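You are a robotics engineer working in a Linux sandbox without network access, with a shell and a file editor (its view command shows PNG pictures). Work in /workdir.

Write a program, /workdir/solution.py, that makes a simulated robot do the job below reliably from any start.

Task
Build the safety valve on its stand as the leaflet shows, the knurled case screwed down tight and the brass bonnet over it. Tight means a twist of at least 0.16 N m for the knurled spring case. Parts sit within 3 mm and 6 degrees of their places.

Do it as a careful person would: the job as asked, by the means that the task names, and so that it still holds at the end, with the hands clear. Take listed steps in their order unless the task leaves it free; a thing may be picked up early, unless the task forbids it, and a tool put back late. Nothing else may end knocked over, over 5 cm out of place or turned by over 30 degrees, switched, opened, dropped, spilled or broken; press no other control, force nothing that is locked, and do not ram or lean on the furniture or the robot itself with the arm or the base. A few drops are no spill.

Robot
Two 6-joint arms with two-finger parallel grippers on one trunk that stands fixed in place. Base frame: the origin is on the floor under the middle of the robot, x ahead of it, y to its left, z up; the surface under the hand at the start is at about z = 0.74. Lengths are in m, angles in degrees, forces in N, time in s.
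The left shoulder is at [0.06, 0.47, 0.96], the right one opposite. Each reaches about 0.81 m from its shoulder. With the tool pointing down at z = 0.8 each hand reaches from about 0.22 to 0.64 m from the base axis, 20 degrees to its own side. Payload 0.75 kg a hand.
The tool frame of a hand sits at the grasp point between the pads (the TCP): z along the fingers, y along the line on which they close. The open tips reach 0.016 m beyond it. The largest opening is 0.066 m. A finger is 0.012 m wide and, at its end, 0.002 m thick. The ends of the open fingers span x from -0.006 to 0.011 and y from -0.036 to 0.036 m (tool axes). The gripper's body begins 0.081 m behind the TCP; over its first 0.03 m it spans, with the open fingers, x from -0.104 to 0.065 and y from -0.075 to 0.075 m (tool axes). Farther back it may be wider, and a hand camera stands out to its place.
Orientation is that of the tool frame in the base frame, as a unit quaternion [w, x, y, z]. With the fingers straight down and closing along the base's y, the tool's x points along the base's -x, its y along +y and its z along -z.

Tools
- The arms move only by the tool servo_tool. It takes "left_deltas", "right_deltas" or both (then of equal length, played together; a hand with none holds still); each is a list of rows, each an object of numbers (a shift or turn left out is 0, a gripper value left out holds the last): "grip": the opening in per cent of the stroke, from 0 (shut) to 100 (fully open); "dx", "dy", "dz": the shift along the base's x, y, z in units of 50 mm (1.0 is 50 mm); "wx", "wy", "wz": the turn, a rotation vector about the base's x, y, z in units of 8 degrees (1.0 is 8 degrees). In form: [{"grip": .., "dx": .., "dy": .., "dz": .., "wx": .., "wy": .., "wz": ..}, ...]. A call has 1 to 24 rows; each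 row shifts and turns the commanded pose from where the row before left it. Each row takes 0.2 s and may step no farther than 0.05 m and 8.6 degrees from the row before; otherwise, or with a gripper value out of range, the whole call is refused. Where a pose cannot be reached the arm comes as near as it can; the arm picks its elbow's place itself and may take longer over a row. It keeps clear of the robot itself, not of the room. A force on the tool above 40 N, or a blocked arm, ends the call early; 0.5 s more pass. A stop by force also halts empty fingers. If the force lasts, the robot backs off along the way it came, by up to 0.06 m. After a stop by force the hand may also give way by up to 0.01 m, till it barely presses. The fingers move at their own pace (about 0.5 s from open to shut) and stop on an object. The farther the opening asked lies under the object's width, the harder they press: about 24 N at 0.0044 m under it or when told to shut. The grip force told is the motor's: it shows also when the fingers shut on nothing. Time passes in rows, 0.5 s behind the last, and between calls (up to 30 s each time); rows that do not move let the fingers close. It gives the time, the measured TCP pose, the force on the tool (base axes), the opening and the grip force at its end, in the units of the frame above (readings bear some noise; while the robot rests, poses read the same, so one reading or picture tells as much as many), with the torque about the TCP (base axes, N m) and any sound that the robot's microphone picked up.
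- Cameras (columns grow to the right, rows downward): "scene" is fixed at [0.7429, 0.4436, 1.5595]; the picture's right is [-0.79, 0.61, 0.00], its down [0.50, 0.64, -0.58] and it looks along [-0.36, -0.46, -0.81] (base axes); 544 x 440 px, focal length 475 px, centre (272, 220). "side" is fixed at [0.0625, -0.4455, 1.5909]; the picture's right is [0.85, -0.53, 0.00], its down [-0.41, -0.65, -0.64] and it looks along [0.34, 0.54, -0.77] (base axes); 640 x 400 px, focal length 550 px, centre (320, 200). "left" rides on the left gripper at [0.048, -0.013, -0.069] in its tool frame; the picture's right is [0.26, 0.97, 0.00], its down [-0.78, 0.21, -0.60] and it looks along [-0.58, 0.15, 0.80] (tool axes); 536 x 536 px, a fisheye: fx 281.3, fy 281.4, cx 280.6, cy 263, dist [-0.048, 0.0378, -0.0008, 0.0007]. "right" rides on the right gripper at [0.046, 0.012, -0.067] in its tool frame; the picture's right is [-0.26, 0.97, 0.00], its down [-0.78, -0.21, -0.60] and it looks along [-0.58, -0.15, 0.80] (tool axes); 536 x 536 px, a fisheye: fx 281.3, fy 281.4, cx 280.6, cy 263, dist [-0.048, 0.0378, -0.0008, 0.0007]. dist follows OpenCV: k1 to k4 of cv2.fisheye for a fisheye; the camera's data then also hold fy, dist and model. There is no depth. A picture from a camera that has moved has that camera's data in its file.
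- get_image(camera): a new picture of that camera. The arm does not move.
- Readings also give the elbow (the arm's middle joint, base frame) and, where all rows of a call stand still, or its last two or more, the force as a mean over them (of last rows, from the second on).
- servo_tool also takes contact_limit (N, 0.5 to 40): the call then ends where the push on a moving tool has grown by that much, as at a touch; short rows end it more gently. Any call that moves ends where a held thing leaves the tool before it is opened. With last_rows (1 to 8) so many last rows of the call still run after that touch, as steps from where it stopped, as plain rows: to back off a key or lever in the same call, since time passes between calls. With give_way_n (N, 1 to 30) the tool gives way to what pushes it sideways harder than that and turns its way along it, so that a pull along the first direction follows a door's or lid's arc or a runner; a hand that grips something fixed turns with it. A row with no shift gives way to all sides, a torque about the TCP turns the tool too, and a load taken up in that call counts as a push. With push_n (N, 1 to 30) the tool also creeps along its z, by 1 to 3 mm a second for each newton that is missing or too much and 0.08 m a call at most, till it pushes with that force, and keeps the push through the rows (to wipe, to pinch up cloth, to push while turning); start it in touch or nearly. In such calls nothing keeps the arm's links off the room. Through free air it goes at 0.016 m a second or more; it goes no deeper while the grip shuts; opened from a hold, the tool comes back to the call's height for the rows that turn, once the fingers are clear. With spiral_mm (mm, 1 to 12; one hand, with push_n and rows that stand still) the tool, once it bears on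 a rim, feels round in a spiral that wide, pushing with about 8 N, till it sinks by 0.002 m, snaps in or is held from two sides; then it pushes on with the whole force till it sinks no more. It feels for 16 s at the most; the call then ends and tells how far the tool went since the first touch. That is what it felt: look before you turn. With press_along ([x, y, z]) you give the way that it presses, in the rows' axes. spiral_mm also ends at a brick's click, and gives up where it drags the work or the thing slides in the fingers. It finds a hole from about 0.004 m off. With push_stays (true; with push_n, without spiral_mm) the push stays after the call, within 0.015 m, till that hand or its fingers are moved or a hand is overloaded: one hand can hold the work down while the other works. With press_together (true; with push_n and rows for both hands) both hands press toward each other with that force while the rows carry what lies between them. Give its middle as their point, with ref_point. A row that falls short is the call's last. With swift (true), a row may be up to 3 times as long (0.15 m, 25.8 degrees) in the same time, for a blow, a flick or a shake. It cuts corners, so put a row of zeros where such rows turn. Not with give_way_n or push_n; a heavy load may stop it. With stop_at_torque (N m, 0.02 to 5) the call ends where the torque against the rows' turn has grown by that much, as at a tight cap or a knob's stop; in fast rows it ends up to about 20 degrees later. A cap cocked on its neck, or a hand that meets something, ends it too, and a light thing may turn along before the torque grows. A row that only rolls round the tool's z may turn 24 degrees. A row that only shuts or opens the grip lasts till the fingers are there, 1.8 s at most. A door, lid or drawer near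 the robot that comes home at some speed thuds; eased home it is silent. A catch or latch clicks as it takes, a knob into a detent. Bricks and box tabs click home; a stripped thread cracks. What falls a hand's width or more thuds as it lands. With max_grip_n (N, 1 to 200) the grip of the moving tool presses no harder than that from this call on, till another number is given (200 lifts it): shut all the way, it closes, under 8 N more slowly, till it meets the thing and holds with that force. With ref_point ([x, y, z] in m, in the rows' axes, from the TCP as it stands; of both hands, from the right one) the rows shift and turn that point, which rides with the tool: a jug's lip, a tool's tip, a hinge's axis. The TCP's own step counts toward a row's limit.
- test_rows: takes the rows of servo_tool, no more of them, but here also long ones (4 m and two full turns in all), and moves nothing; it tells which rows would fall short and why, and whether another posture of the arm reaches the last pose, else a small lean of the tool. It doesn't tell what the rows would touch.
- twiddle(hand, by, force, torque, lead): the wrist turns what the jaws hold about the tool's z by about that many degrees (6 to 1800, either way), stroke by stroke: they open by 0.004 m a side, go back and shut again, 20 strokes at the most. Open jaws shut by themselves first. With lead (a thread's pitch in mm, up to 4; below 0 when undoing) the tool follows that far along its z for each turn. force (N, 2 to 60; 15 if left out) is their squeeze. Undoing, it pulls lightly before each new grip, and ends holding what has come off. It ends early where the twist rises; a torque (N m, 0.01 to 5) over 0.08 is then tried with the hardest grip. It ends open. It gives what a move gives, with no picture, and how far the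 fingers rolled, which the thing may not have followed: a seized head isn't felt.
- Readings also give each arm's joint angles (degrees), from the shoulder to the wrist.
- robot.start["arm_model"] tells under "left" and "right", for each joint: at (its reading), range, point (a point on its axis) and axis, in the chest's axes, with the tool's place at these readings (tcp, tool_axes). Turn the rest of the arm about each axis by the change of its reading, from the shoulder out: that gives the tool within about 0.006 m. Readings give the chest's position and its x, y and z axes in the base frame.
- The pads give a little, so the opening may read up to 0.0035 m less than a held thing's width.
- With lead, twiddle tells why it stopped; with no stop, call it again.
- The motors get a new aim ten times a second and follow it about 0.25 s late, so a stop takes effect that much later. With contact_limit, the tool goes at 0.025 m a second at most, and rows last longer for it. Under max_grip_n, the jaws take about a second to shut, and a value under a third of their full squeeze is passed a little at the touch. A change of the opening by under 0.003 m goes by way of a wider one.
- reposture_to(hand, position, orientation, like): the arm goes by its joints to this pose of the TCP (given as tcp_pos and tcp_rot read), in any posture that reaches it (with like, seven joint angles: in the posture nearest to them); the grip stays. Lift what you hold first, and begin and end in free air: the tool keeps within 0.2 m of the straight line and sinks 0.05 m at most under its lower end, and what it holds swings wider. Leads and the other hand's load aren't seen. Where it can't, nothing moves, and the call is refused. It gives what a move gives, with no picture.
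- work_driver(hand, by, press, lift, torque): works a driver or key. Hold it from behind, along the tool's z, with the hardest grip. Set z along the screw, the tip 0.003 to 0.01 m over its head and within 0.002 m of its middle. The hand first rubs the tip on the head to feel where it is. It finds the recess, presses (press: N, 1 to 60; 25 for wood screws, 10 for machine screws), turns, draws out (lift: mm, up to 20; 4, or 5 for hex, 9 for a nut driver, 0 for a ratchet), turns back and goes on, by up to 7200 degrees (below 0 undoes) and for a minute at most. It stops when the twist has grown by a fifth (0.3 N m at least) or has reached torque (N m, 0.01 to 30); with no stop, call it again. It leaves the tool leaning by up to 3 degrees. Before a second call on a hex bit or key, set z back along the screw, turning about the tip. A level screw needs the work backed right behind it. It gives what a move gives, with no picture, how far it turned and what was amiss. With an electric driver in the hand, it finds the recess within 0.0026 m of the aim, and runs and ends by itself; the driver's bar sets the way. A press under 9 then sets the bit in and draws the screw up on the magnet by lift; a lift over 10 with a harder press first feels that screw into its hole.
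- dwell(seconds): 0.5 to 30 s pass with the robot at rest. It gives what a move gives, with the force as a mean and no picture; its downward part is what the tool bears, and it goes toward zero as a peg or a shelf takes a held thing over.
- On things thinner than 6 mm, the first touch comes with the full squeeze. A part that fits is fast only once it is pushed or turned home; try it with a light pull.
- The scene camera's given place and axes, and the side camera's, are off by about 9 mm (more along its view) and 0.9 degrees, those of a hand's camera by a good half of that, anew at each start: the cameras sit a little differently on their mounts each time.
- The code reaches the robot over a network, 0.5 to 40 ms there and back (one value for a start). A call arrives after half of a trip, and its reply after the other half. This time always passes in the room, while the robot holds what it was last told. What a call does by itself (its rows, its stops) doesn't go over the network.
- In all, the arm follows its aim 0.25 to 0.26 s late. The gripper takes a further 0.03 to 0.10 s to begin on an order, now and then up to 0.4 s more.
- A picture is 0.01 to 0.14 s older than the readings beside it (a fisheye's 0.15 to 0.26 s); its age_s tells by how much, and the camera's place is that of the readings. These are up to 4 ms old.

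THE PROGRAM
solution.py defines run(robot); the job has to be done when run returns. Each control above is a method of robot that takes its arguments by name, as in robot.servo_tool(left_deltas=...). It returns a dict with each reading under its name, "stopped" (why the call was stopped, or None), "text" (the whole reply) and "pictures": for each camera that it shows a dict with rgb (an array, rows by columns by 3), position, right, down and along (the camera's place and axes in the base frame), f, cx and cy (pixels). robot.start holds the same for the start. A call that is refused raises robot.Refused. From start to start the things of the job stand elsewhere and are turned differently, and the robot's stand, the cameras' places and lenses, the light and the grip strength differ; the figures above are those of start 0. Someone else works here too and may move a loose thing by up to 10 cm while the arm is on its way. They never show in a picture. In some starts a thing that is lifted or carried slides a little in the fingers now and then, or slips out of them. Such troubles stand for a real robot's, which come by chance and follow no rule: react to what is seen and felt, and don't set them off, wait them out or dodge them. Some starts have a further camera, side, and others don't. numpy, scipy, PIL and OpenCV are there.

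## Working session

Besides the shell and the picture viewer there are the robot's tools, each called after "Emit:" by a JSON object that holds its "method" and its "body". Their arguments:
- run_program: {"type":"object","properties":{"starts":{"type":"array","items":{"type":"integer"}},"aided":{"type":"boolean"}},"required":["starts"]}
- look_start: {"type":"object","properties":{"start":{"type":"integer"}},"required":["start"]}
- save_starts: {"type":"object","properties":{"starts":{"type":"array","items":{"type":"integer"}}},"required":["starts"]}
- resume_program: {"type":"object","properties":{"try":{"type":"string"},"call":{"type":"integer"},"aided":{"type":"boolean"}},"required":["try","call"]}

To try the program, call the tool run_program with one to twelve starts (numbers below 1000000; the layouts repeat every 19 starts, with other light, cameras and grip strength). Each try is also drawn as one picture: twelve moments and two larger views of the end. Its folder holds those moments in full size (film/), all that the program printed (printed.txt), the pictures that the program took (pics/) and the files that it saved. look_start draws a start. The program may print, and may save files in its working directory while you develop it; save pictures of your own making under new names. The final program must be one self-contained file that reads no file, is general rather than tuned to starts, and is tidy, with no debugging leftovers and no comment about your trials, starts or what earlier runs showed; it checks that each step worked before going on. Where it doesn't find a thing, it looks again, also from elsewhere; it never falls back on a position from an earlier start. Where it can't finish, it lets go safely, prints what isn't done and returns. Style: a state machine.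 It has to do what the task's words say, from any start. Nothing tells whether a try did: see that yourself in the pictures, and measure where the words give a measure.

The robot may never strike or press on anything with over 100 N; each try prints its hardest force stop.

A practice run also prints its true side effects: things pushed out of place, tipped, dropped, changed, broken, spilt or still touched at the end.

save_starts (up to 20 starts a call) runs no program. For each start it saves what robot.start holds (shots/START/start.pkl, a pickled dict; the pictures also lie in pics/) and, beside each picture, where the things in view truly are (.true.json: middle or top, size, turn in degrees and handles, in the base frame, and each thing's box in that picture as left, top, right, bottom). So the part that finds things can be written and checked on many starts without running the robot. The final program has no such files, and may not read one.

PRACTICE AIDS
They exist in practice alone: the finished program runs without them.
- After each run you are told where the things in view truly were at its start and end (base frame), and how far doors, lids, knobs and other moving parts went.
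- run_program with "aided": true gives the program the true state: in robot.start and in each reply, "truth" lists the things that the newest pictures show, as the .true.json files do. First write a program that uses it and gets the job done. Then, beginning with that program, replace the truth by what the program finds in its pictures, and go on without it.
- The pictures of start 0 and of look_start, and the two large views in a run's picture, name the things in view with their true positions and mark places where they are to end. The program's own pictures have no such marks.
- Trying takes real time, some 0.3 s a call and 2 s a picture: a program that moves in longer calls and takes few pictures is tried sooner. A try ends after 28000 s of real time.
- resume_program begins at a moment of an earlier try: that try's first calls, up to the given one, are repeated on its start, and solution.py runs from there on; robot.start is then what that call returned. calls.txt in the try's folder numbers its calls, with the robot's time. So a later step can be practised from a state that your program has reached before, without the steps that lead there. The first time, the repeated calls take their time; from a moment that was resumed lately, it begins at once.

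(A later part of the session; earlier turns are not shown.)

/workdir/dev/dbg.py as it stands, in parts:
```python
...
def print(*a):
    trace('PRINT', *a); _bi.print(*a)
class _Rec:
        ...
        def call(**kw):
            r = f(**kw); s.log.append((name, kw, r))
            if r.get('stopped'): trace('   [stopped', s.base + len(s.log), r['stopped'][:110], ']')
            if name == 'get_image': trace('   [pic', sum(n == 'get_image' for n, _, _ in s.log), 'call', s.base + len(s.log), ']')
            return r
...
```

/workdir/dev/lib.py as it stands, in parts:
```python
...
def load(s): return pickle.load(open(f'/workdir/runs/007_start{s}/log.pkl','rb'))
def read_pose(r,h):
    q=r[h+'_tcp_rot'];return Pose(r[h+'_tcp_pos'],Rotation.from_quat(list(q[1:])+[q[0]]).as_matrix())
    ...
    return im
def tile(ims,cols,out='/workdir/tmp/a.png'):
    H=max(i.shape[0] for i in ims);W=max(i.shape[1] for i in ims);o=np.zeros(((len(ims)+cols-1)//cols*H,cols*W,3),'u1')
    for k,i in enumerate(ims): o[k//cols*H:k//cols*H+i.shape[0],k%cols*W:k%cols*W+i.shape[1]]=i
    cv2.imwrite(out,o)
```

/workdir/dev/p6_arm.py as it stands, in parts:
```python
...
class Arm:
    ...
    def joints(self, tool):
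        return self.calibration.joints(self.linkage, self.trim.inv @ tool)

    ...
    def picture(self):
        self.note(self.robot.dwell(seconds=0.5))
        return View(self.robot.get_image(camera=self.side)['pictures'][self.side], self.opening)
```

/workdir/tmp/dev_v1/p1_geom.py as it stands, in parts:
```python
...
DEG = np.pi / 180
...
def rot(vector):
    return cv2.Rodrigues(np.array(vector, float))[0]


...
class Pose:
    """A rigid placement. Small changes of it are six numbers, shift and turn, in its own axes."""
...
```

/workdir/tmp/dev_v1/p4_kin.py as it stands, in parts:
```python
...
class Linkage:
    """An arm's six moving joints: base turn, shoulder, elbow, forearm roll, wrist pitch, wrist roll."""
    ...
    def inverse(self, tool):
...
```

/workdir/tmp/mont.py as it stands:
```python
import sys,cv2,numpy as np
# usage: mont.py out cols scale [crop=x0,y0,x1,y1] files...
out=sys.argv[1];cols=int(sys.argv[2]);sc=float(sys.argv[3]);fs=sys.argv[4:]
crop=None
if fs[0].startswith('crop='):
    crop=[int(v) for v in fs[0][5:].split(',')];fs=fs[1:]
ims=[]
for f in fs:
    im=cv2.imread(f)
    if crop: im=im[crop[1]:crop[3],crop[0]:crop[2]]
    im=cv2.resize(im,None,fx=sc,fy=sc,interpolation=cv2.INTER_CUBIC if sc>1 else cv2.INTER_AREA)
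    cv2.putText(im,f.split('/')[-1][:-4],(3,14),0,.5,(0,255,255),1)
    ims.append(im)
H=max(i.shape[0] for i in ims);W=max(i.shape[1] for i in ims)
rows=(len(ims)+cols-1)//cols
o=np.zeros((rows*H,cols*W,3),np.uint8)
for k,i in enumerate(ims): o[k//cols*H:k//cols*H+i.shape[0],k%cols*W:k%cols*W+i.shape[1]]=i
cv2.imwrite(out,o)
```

```bash
cd /workdir; grep -v "\[pic" runs/017_start2/trace.txt | head -88 | cut -c1-190
```

```text
== survey call 0  t=0 cpu=0
   register right True 367 0.78 [ 1.57 -5.1   4.77  1.02 -0.95 -0.28]
   register left True 468 0.70 [-5.71 -0.29 -0.77  0.07  2.51 -2.67]
   register right False 468 0.70 [-0.47 -1.05 -1.49  0.1  -0.21 -0.04]
   register right False 371 0.81 [ 0.99 -0.21 -0.86  0.15  0.03  0.07]
   register right False 404 0.81 [-0.14 -1.15 -0.16  0.03 -0.   -0.01]
   register right False 410 0.63 [-0.57 -0.15 -0.07  0.04  0.   -0.03]
   register right False 278 0.75 [-0.09  0.07  0.45  0.05  0.05  0.05]
   register right False 0 0.00 [0. 0. 0. 0. 0. 0.]
   register left False 412 0.72 [ 1.16 -0.09  0.28  0.03 -0.03 -0.04]
   register left False 388 0.82 [ 1.42  0.54 -0.01  0.06  0.42  0.15]
   register left False 348 0.80 [ 1.33  0.14 -0.08  0.1   0.07  0.17]
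   register left False 347 0.75 [-0.22  0.36  0.07  0.06 -0.04  0.01]
   register left False 283 0.71 [ 0.82 -1.44  0.93 -0.12  0.12  0.11]
   register left False 202 0.62 [ 0.02 -0.68  0.94 -0.11  0.01  0.01]
stand [356.1   22.82 740.  ] -0.57 leaflet (array([620.,  60., 740.]), np.float64(-6.000000000000001)) bare 367
search bonnet 0.86 (array([ 479.93, -135.52,  778.33]), array([-0.,  0.,  1.]))
search spring case 0.92 (array([503.62,   7.34, 770.12]), array([-0.,  0.,  1.]))
search collar 0.83 (array([487.99, 238.33, 744.71]), array([ 0., -0.,  1.]))
search spring 0.86 (array([491.87, -45.47, 754.98]), array([-0., -0.,  1.]))
search spindle 0.81 (array([ 355.8 , -130.14,  776.1 ]), array([-0.,  0.,  1.]))
== plan call 39 spindle t=64 cpu=22
plan direct 0.30
plan spindle right [-0.17 -0.   -0.98] 27.00 [ 49.97  28.74 104.15  -1.69  35.75   3.95] goal [356.1   22.82 800.  ] [0. 0. 1.]
   register right False 89 0.76 [ 0.38  0.04  0.35  0.04 -0.05 -0.02]
remeasure spindle 0.91 76 0.91 [ 0.52 -0.28 -0.09] 0.06
   register right False 4 0.00 [0. 0. 0. 0. 0. 0.]
remeasure spindle 0.92 78 0.92 [-0.53 -0.41  0.05] 0.06
short -0.11 [ 0.06  1.   -0.11]
take [ 3.48  0.12 16.75] [-0.17  0.01 -0.99] width 7.70 9.00 33.40
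   register right False 69 0.69 [-0.17 -0.11 -0.07 -0.01  0.01  0.03]
hold 0.75 [-0.65 -0.11 -0.46] [ 0.22 -0.25 -0.04] width 7.70
== carry call 60 spindle t=108 cpu=23
   register right False 278 0.78 [ 0.05 -0.08 -0.11 -0.01 -0.01  0.  ]
hold 0.71 [ 5.83 -0.02 -1.03] [10.65 -0.19 -0.77] width 7.70
== insert call 63 spindle t=112 cpu=23
   register right False 198 0.80 [ 0.02  0.23 -0.26  0.03  0.04  0.01]
hold 0.70 [-0.19  0.1  -0.26] [-0.69  0.13 -0.01] width 7.70
centred True [ 0.46 -0.03 21.01] [-0.35 -0.3   0.  ]
seated [0.88 1.29 3.45] [-0.7, 0.9, 6.3] 7.70
PRINT insert: the spindle did not go home
   register right False 254 0.78 [ 0.88  1.69  0.13  0.16 -0.05 -0.01]
hold 0.72 [-0.28 -0.13  0.77] [ 1.48 -0.45  0.04] width 7.40
== carry call 77 spindle t=128 cpu=23
   register right False 321 0.62 [-0.05  0.07 -0.26 -0.09  0.03  0.02]
hold 0.68 [ 0.49 -0.15  0.69] [1.19 0.04 0.05] width 7.40
== insert call 80 spindle t=135 cpu=23
   register right False 281 0.61 [-0.39 -0.31 -0.25 -0.14  0.04  0.04]
hold 0.67 [ 0.21 -0.01 -0.45] [0.27 0.   0.02] width 7.40
centred False [-2.73 -0.85 19.23] [0.25 0.61 0.  ]
seated [ 0.96  2.22 11.45] [-3.6, -3.2, 11.3] 7.90
PRINT insert: the spindle did not go home
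   register right False 300 0.61 [ 0.09 -0.06  0.08 -0.06  0.01  0.03]
hold 0.62 [ 0.44 -0.06  0.22] [ 1.56 -0.59  0.13] width 7.90
== carry call 96 spindle t=152 cpu=24
   register right False 309 0.59 [ 0.13  0.22 -0.02 -0.02 -0.    0.04]
hold 0.63 [-0.04  0.14  1.12] [0.85 0.59 0.07] width 7.90
== insert call 99 spindle t=154 cpu=24
   register right False 273 0.60 [-0.03 -0.28 -0.18 -0.09  0.02  0.02]
hold 0.67 [-6.57 -0.21 26.22] [-1.98  1.26 -0.17] width 7.40
centred True [ 0.43 -0.76 17.95] [-0.11 -0.02  0.  ]
seated [-2.2  -1.73 -4.5 ] [0.4, -0.4, -0.1] 7.40
== inspect call 115 spindle t=171 cpu=24
   register right False 377 0.75 [ 0.25  0.01  0.24  0.03 -0.02 -0.03]
inspect spindle 0.26 (array([-0.41, -0.03,  9.13]), np.float64(1.7410605604789808))
inspect spindle 0 None
inspect spindle 0 None
PRINT inspect: the spindle is not on the valve
== locate call 119 spindle t=179 cpu=24
   register right False 468 0.66 [ 0.1  -0.34  0.07 -0.06 -0.04 -0.04]
   register right False 443 0.76 [ 0.24  0.09 -0.03  0.   -0.01  0.  ]
   register right False 422 0.74 [-0.05 -0.59 -0.06 -0.07  0.02 -0.02]
search spindle 0.59 (array([276.21,  34.7 , 748.79]), array([-0.97, -0.2 , -0.14]))
   register right False 394 0.75 [-0.15  0.09 -0.2   0.01 -0.01 -0.01]
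   register right False 437 0.78 [ 0.08 -0.15 -0.15 -0.04  0.03  0.  ]
   register right False 354 0.80 [-0.12 -0.03 -0.33  0.02  0.08  0.  ]
search spindle 0.66 (array([276.73,  34.88, 749.49]), array([-0.97, -0.19, -0.14]))
== plan call 137 spindle t=205 cpu=28
plan direct 7.07
plan spindle left [ 0.79 -0.   -0.62] 27.00 [ -80.79   48.44   87.87   52.2    63.63 -127.22] goal [356.48  23.12 800.  ] [0. 0. 1.]
   register left False 425 0.78 [ 0.39  0.94 -0.33  0.08  0.05  0.02]
remeasure spindle 0.86 86 0.86 [ 2.54 -0.07 -0.47] 0.54
   [stopped 143 stopped in row 12 (left hand): the force on the tool changed by as much as was asked (hand on the robot's body ]
   register left False 356 0.80 [ 0.13  0.3  -0.17 -0.03 -0.04  0.01]
remeasure spindle 0.76 103 0.76 [0.74 0.32 0.04] 0.23
   [stopped 146 stopped in row 4 (left hand): the force on the tool changed by as much as was asked (hand on the robot's body) ]
short 64.29 [ 2.17 -4.61 64.21]
PRINT approach: the fingers met something on their way down
```

```bash
cd /workdir; grep -v "\[pic\|register\|^==" runs/017_start3/trace.txt | cut -c1-170
```

```text
stand [452.8   73.41 740.  ] -0.01 leaflet (array([660.,  20., 740.]), np.float64(-14.999999999999998)) bare 328
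search bonnet 0.85 (array([337.49,  67.46, 778.59]), array([-0.,  0.,  1.]))
search spring case 0.85 (array([ 291.62, -125.78,  771.  ]), array([0., 0., 1.]))
search collar 0.86 (array([551.08, 151.65, 744.27]), array([-0.,  0.,  1.]))
search spring 0.87 (array([362.81, 183.03, 755.  ]), array([-0., -0.,  1.]))
search spindle 0.80 (array([498.63,   0.43, 776.22]), array([-0.,  0.,  1.]))
plan direct 2.06
plan spindle left [-0.34  0.   -0.94] 27.00 [-47.61  58.7   47.58   2.53  54.01  -4.02] goal [452.8   73.41 800.  ] [0. 0. 1.]
remeasure spindle 0.87 84 0.87 [ 0.19 -0.04 -0.16] 0.07
remeasure spindle 0.85 88 0.85 [-0.05  0.05  0.01] 0.03
short 0.75 [0.64 0.61 0.74]
take [ 6.63 -0.07 15.21] [-0.35 -0.01 -0.94] width 7.90 9.00 33.10
hold 0.92 [-0.04  0.   -0.41] [ 0.1  -0.27 -0.04] width 7.90
hold 0.93 [-0.11 -0.13 -0.72] [-0.78  0.2   0.3 ] width 7.90
hold 0.95 [0.03 0.04 0.2 ] [ 0.27  0.22 -0.11] width 7.90
centred True [ 1.36 -0.4  16.38] [-0.14  0.35  0.  ]
seated [ 0.46 -0.51  0.83] [-0.1, 0.6, 2.2] 7.90
inspect spindle 0.86 (array([0.25, 0.3 , 0.25]), np.float64(0.4318145496482006))
plan direct 0.32
plan spring left [-0.17 -0.   -0.98] 34.20 [-40.9   28.94 110.06 -10.43  33.92  49.6 ] goal [452.87  73.5  796.  ] [0. 0. 1.]
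remeasure spring 0.96 58 0.96 [ 0.16  0.35 -0.  ] 0.06
remeasure spring 0.89 58 0.89 [-0.06 -0.05 -0.03] 0.05
short 0.13 [-0.78  0.35  0.13]
take [ 2.9   0.28 14.59] [-0.17  0.   -0.99] width 15.60 16.20 32.70
hold 0.88 [0.01 0.18 0.83] [ 3.95 -0.11 -0.55] width 15.60
hold 0.91 [-0.2   0.1   0.65] [-0.67 -0.35  0.08] width 15.60
centred True [ 0.08 -0.25 57.16] [0.31 0.33 0.  ]
seated [ 0.11 -0.23 -0.91] [1.8, -1.0, 1.5] 15.60
inspect spring 0.96 (array([-0.39, -0.12, -2.12]), np.float64(0.3278133520134533))
plan direct 0.35
plan collar left [-0.17 -0.   -0.98] 40.60 [-33.35  55.6   59.     1.33  55.57  -1.86] goal [452.81  73.46 815.6 ] [0. 0. 1.]
remeasure collar 0.87 59 0.87 [-0.55  0.23  0.3 ] 0.00
remeasure collar 0.76 59 0.76 [-0.02 -0.04  0.11] 0.02
short -0.29 [-0.43 -0.32 -0.32]
take [ 3.08  0.58 13.41] [-0.19 -0.01 -0.98] width 22.00 22.60 33.10
hold 0.76 [ 0.02 -0.2  -0.81] [ 0.03  0.09 -0.01] width 22.00
hold 0.77 [ 0.23 -0.14 -0.5 ] [-2.16 -0.2   0.45] width 22.00
centred True [-0.27  0.33 32.33] [-0.61  0.12  0.  ]
seated [ 0.4  -0.57  1.53] [-2.6, 1.9, 6.0] 22.10
inspect collar 0.87 (array([-0.12,  0.18,  0.29]), np.float64(1.5891609489893062))
plan direct 1.75
plan spring case left [-0.34 -0.   -0.94] 57.80 [-68.78  56.86  50.56  -0.12  52.71   3.08] goal [452.55  73.64 800.7 ] [0. 0. 1.]
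remeasure spring case 0.85 129 0.85 [-0.16 -0.86 -0.02] 0.13
remeasure spring case 0.84 132 0.84 [-0.61  0.18  0.44] 0.04
short -1.09 [-0.44  0.49 -1.11]
take [ 4.49  0.11 23.71] [-0.35  0.01 -0.94] width 39.50 39.80 33.10
hold 0.91 [-0.29 -0.01 -1.  ] [ 0.7   0.08 -0.25] width 39.50
hold 0.90 [ 0.12 -0.11 -0.12] [-0.16  0.22  0.06] width 39.50
hold 0.85 [ 0.15 -0.28 -0.14] [-0.04  0.52  0.02] width 39.50
centred True [-0.36  0.29 14.45] [-0.1  -0.42  0.  ]
seated [ 0.21 -0.13  0.51] [-1.1, 1.4, 5.8] 39.50
inspect spring case 0.85 (array([-0.78,  0.64,  6.31]), np.float64(1.8247754739257107))
screwing left [ 0.  0. -1.] [-45.44  50.72  54.22   0.67  75.18 -59.78] [-45.65  50.67  54.32   0.97  74.98  59.93]
stroke False 60.19 0.06 [-0.19  0.07 -0.52] 39.50
stroke False 60.22 0.07 [0.11 0.88 4.43] 39.80
stroke False 60.31 0.05 [0.13 0.97 2.88] 39.30
stroke False 60.58 0.10 [-0.04  0.45  2.55] 39.40
stroke False 60.47 0.07 [-0.01  0.81  0.55] 39.50
stroke False 60.19 0.07 [-0.08  0.62  3.16] 39.50
stroke False 59.83 0.07 [0.07 1.15 0.82] 39.20
stroke False 59.91 0.08 [-0.06  0.82  0.64] 39.50
stroke False 59.99 0.09 [-0.32  0.22  1.4 ] 39.10
stroke False 59.83 0.10 [-0.14  1.07  1.78] 39.10
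stroke False 60.05 0.07 [-0.09  0.3   5.62] 39.70
   [stopped 248 stopped in row 17 (left hand): the torque grew by the amount asked; the commanded pose is now the measured one ]
stroke True 38.13 -0.20 [-0.23  1.45 -0.16] 39.00
wrench 0.07 [0.2  0.23 0.22 0.28 0.25] 0.25
inspect spring case 0.90 (array([-0.47,  0.34,  0.36]), np.float64(0.1507060335661527))
plan direct 0.52
plan bonnet left [-0.17 -0.   -0.98] 66.00 [-55.09  35.82  92.66  -1.48  41.69  11.11] goal [452.6  73.6 802.3] [0. 0. 1.]
remeasure bonnet 0.94 94 0.94 [-0.09  0.32 -0.12] 0.15
remeasure bonnet 0.91 102 0.91 [-0.11 -0.08  0.24] 0.04
short 1.16 [0.24 0.18 1.13]
take [ 1.97 -0.23  6.87] [-0.19 -0.01 -0.98] width 47.80 48.03 32.50
hold 0.83 [-1.17 -0.18 -1.64] [ 1.58 -0.84 -0.27] width 47.80
hold 0.79 [ 0.02 -0.07  0.03] [-0.07 -0.    0.01] width 47.80
centred True [ 0.12  0.13 66.52] [0.11 0.4  0.  ]
seated [-0.29 -0.62  0.27] [-1.9, 1.0, 3.2] 47.80
inspect bonnet 0.81 (array([-0.27, -0.55,  0.16]), np.float64(1.0005843798027818))
PRINT The valve is built; the case holds 0.25 N m.
```

```bash
cd /workdir; cat > dev/showhold.py <<'E'
# usage: showhold.py RUN call... : hand pictures of these calls, cropped round the fingers
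import sys,pickle,glob,cv2,numpy as np
s,L=pickle.load(open(glob.glob(f'/workdir/runs/{sys.argv[1]}*/log.pkl')[0],'rb'));base=pickle.load(open(glob.glob(f'/workdir/runs/{sys.argv[1]}*/states.pkl')[0],'rb'))[0][0]
full=sys.argv[2]=='full';ims=[]
for c in map(int,sys.argv[2+full:]):
    im=list(L[c-base-1][2]['pictures'].values())[0]['rgb'][...,::-1]
    im=cv2.resize(im,None,fx=.62,fy=.62,interpolation=cv2.INTER_AREA) if full else cv2.resize(im[40:300,170:390],None,fx=1.4,fy=1.4,interpolation=cv2.INTER_CUBIC)
    cv2.putText(im,str(c),(3,14),0,.5,(0,255,255),1);ims.append(im)
while len(ims)>4 and len(ims)%4: ims.append(ims[0]*0)
cv2.imwrite('/workdir/tmp/a.png',np.vstack([np.hstack(ims[i:i+4]) for i in range(0,len(ims),4)]))
E
grep "\[pic" runs/017_start2/trace.txt | sed -n 15,24p | tr -d '\n'; python3 dev/showhold.py 017_start2 60 63 69 77 80 86 96 99 2>&1 | tail -1; grep "stopped 143" runs/017_start2/trace.txt; cp shots/2/pics/000_scene.png tmp/b.png
```

```text
   [pic 15 call 60 ]   [pic 16 call 63 ]   [pic 17 call 69 ]   [pic 18 call 77 ]   [pic 19 call 80 ]   [pic 20 call 85 ]   [pic 21 call 96 ]   [pic 22 call 99 ]   [pic 23 call 105 ]   [pic 24 call 119 ]IndexError: list index out of range
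   [stopped 143 stopped in row 12 (left hand): the force on the tool changed by as much as was asked (hand on the robot's body ]
   [stopped 1430 stopped in row 12 (left hand): the force on the tool changed by as much as was asked (hand on the robot's body ]
```

```bash
cd /workdir; python3 dev/showhold.py 017_start2 60 63 69 77 80 85 99 105; python3 - <<'E'
import pickle
s,L=pickle.load(open('/workdir/runs/017_start2/log.pkl','rb'))
for i in list(range(56,76))+list(range(139,146)):
    n,k,r=L[i];h='right' if i<100 else 'left'
    if 't' in r: print(i+1,n,r['t'],len(k.get(h+'_deltas',[])),r[h+'_tcp_pos'],r[h+'_tcp_rot'],r[h+'_gripper_width'],r[h+'_wrist_force'])
E
```

```text
57 servo_tool 104.0 1 [0.3566, -0.1234, 0.7946] [0.09, -0.399, 0.912, 0.04] 0.0077 [0.5, -0.2, -0.2]
58 servo_tool 106.6 10 [0.3575, -0.1253, 0.9046] [0.085, -0.4, 0.912, 0.039] 0.0077 [0.0, 0.4, -1.9]
59 dwell 107.6 0 [0.3576, -0.1253, 0.905] [0.085, -0.4, 0.912, 0.04] 0.0077 [-0.4, 0.2, -2.5]
61 servo_tool 110.5 10 [0.351, 0.0311, 0.8996] [0.077, -0.527, 0.845, 0.039] 0.0077 [-3.5, -4.2, -0.2]
62 dwell 111.6 0 [0.3504, 0.0315, 0.8996] [0.077, -0.527, 0.845, 0.04] 0.0077 [-2.7, -4.8, -1.2]
64 servo_tool 114.1 8 [0.3621, 0.0356, 0.8846] [0.004, -0.525, 0.851, -0.005] 0.0077 [-3.3, -4.9, -0.8]
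65 servo_tool 115.6 4 [0.3574, 0.0392, 0.8682] [0.002, -0.527, 0.85, -0.006] 0.0077 [4.4, 7.1, -1.0]
66 servo_tool 116.9 4 [0.3571, 0.0382, 0.8549] [0.004, -0.525, 0.851, -0.006] 0.0077 [3.8, 5.9, -1.1]
67 servo_tool 118.7 4 [0.3573, 0.0362, 0.8355] [0.003, -0.525, 0.851, -0.009] 0.0077 [0.2, -1.1, -1.1]
68 dwell 119.7 0 [0.3573, 0.0362, 0.8354] [0.003, -0.525, 0.851, -0.009] 0.0077 [-0.5, 0.7, -0.4]
70 servo_tool 121.2 2 [0.3579, 0.0399, 0.8327] [0.01, -0.525, 0.851, -0.002] 0.0077 [4.1, 7.5, -1.8]
71 servo_tool 122.0 1 [0.3568, 0.0358, 0.8272] [0.006, -0.525, 0.851, -0.006] 0.0077 [4.5, 7.5, -0.4]
72 servo_tool 122.7 1 [0.3583, 0.0388, 0.8348] [0.01, -0.525, 0.851, -0.004] 0.0077 [-3.5, -6.5, 0.8]
73 servo_tool 123.5 1 [0.3583, 0.0382, 0.8358] [0.008, -0.525, 0.851, -0.005] 0.0077 [-2.5, -5.2, -0.1]
74 servo_tool 125.1 4 [0.3585, 0.0392, 0.8184] [0.012, -0.525, 0.851, -0.004] 0.0077 [-0.7, 0.9, 6.3]
75 servo_tool 127.4 8 [0.357, 0.0418, 0.904] [0.011, -0.524, 0.852, -0.003] 0.0074 [-0.3, -1.1, -0.3]
76 dwell 128.4 0 [0.3569, 0.0418, 0.904] [0.011, -0.524, 0.852, -0.003] 0.0074 [-0.2, -1.3, -0.6]
140 dwell 216.2 0 [0.2687, 0.0459, 0.8582] [0.376, -0.093, 0.919, 0.072] 0.0661 [-0.4, 2.6, -0.1]
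142 servo_tool 217.3 1 [0.2688, 0.0457, 0.8583] [0.377, -0.093, 0.919, 0.07] 0.0273 [-1.5, 2.3, 1.4]
143 servo_tool 220.7 12 [0.275, 0.0459, 0.8205] [0.383, -0.111, 0.915, 0.068] 0.0273 [0.7, 0.1, 4.9]
144 dwell 221.7 0 [0.275, 0.0459, 0.8206] [0.382, -0.111, 0.915, 0.068] 0.0273 [0.5, 2.1, 3.0]
146 servo_tool 223.3 10 [0.277, 0.0416, 0.8204] [0.385, -0.112, 0.914, 0.06] 0.0273 [0.0, -3.3, 3.4]
```

View /workdir/tmp/a.png

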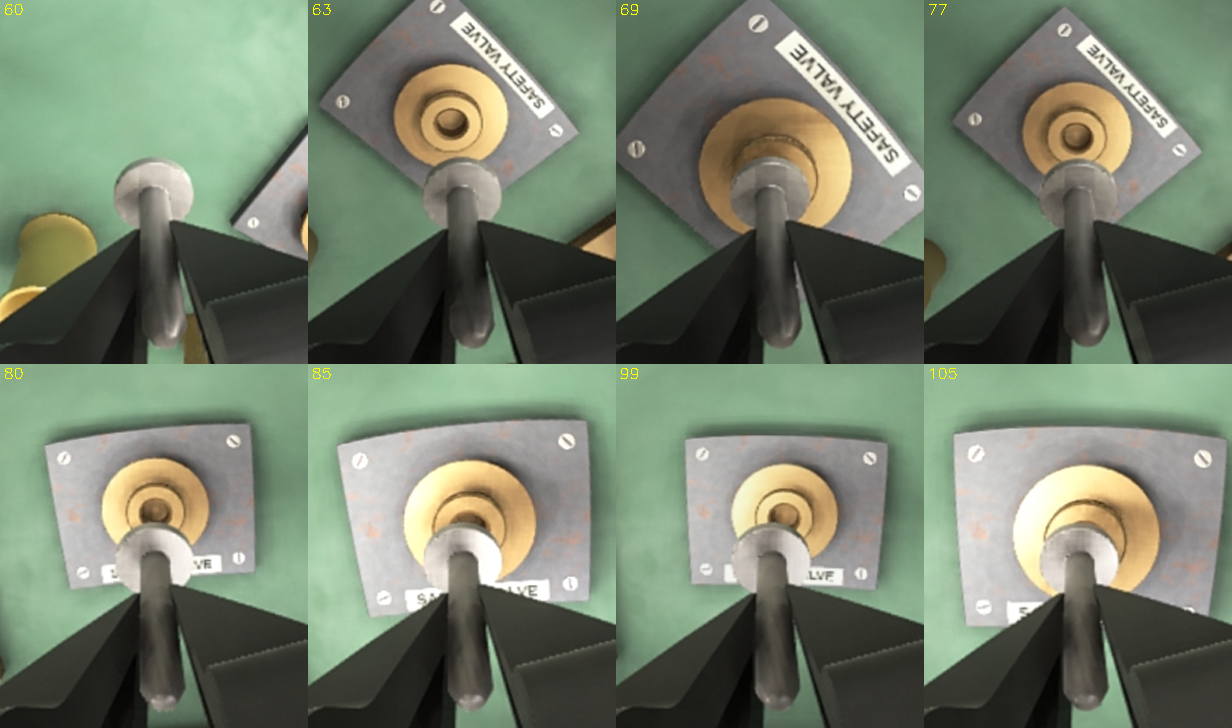

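```bash
cd /workdir; cat > tmp/t22.py <<'E'
exec(open('/workdir/dev/lib.py').read())
for run in ('012_start2','013_start0','017_start2','017_start3'):
    s,L=pickle.load(open(f'/workdir/runs/{run}/log.pkl','rb'))
    for h in ('left','right'):
        K=Linkage(h);cmd=read_pose(s,h);qp=K.joints(s);D=[]
        for n,k,r in L:
            if n=='servo_tool' and h+'_deltas' in k:
                if r['stopped']: break
                for x in k[h+'_deltas']:
                    cmd=Pose(cmd.p+.05*np.array([x.get(a,0) for a in('dx','dy','dz')]),rot(8*DEG*np.array([x.get(a,0) for a in('wx','wy','wz')]))@cmd.R)
                q=K.joints(r);D.append(np.r_[(K.inverse(cmd)-q)/DEG,(q-qp)/DEG]);qp=q
        D=np.array(D);out=[]
        for j in range(6):
            up,dn=D[D[:,6+j]>1,j],D[D[:,6+j]<-1,j]
            out.append(f'{(np.median(up)-np.median(dn))/2:.2f}/{(np.median(up)+np.median(dn))/2:+.2f}({np.std(np.r_[up-np.median(up),dn-np.median(dn)]):.2f})')
        print(run,h[0],len(D),' '.join(out))
E
python3 tmp/t22.py 2>/dev/null
```

```text
012_start2 l 7 0.19/-0.50(0.21) 0.18/-0.07(0.35) 0.58/+0.22(0.65) -0.03/+1.03(0.00) -0.43/-1.59(0.71) 0.43/-1.05(1.01)
012_start2 r 75 0.16/+0.42(0.15) 0.78/-0.23(0.44) 0.52/-0.73(0.75) -1.17/-2.22(0.33) 0.24/-0.40(0.75) 0.28/+0.83(0.87)
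013_start0 l 92 0.24/-0.47(0.12) 0.84/-0.60(0.49) 0.34/-0.02(0.61) 0.08/+1.44(0.74) 0.06/-0.43(0.82) 0.37/-1.18(0.72)
013_start0 r 20 0.14/+0.40(0.19) 0.64/+0.03(0.66) 0.51/-0.83(1.20) -0.70/-0.79(0.38) -0.62/-0.08(0.89) 0.04/+0.84(0.31)
017_start2 l 10 0.14/-0.42(0.23) 0.24/+0.03(0.61) 0.63/-0.02(0.93) -0.35/+1.24(0.85) -0.11/-0.88(1.07) 0.29/-0.71(0.77)
017_start2 r 122 0.13/+0.31(0.41) 0.63/-0.09(1.04) 0.81/-0.20(1.49) -0.46/-0.85(1.79) 0.19/-0.77(1.54) 0.45/+0.43(1.81)
017_start3 l 169 0.24/-0.35(0.16) 0.86/-0.42(0.39) 0.23/-0.18(0.95) -0.34/+1.24(0.61) -0.52/-0.50(0.71) -0.10/-0.45(0.66)
017_start3 r 8 0.21/+0.49(0.19) 0.54/-0.55(0.73) 0.69/+0.42(0.97) -0.31/-1.38(0.48) 0.26/-1.21(0.71) 0.17/+0.93(0.50)
```

```bash
cd /workdir; python3 tmp/mont.py tmp/b.png 2 1.15 shots/2/pics/000_scene.png start0/pics/000_side.png; cat start0/pics/000_side.json | head -c 600
```

```text
{"position": [0.0625, -0.4455, 1.5909], "right": [0.8464, -0.5326, 0.0], "down": [-0.4096, -0.651, -0.6391], "along": [0.3403, 0.5409, -0.7692], "f": 549.5, "cx": 320.0, "cy": 200.0, "age_s": 0.044}
```

View /workdir/tmp/b.png

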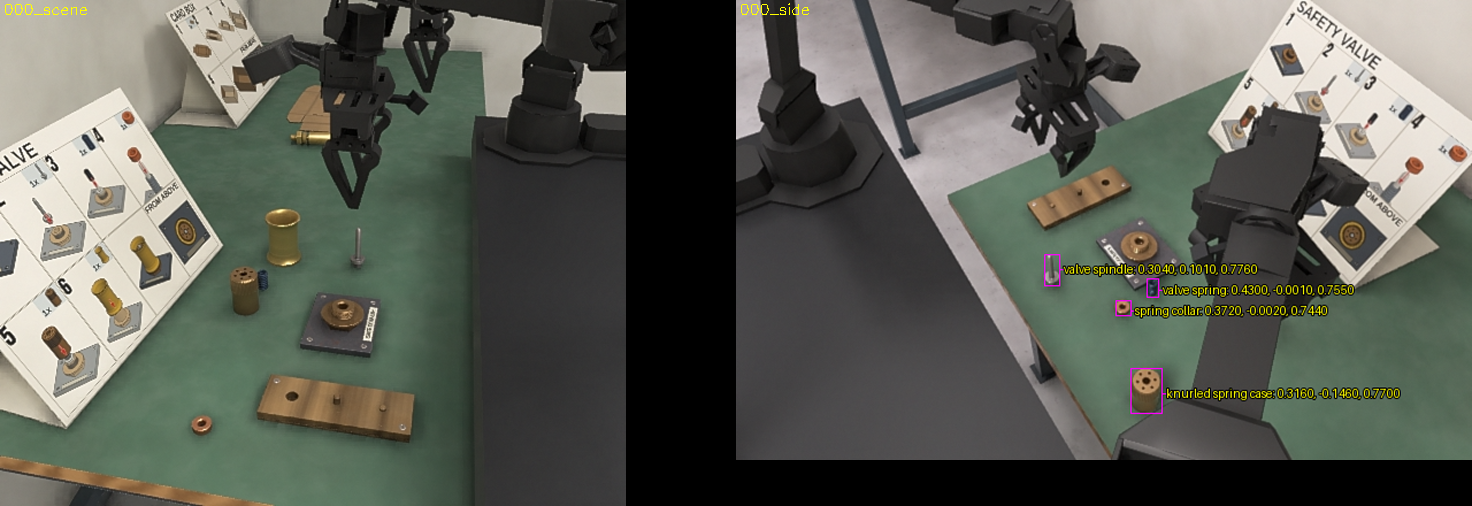

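```bash
cd /workdir; ls; ls dev runs; wc -l dev/p*.py; cat dev/build.sh
```

```text
dev
pics
runs
shots
solution.py
start0
tmp
dev:
base0.py
build.sh
dbg.py
ds.py
fing.py
ld.py
lib.py
p1_geom.py
p2_shapes.py
p3_view.py
p4_kin.py
p5_find.py
p6_arm.py
p7_plan.py
p8_look.py
p9_job.py
plot.py
replay.py
res_state.py
resume.py
showhold.py
vis0.py
x1.py
x2.py
x3.py
xa.py

runs:
002_start12
003_start0
004_start0
004_start1
005_start0
006_start0
007_start12
007_start16
007_start2
007_start6
008_start2
009_start2
010_start0
011_start0
012_start2
013_start0
014_start0
015_start0
016_start0
017_start2
017_start3
  112 dev/p1_geom.py
  232 dev/p2_shapes.py
  184 dev/p3_view.py
   98 dev/p4_kin.py
  170 dev/p5_find.py
  135 dev/p6_arm.py
  250 dev/p7_plan.py
  136 dev/p8_look.py
  363 dev/p9_job.py
   11 dev/plot.py
 1691 total
#!/bin/sh
# usage: dev/build.sh [extra files appended after the modules]; with no extras, the #D lines are stripped
cd /workdir
if [ $# -eq 0 ]; then cat dev/p[0-9]*.py | grep -v '#D$' > solution.py; else cat dev/p[0-9]*.py "$@" > solution.py; fi
python3 -m py_compile solution.py; rm -rf __pycache__; wc -l solution.py
```

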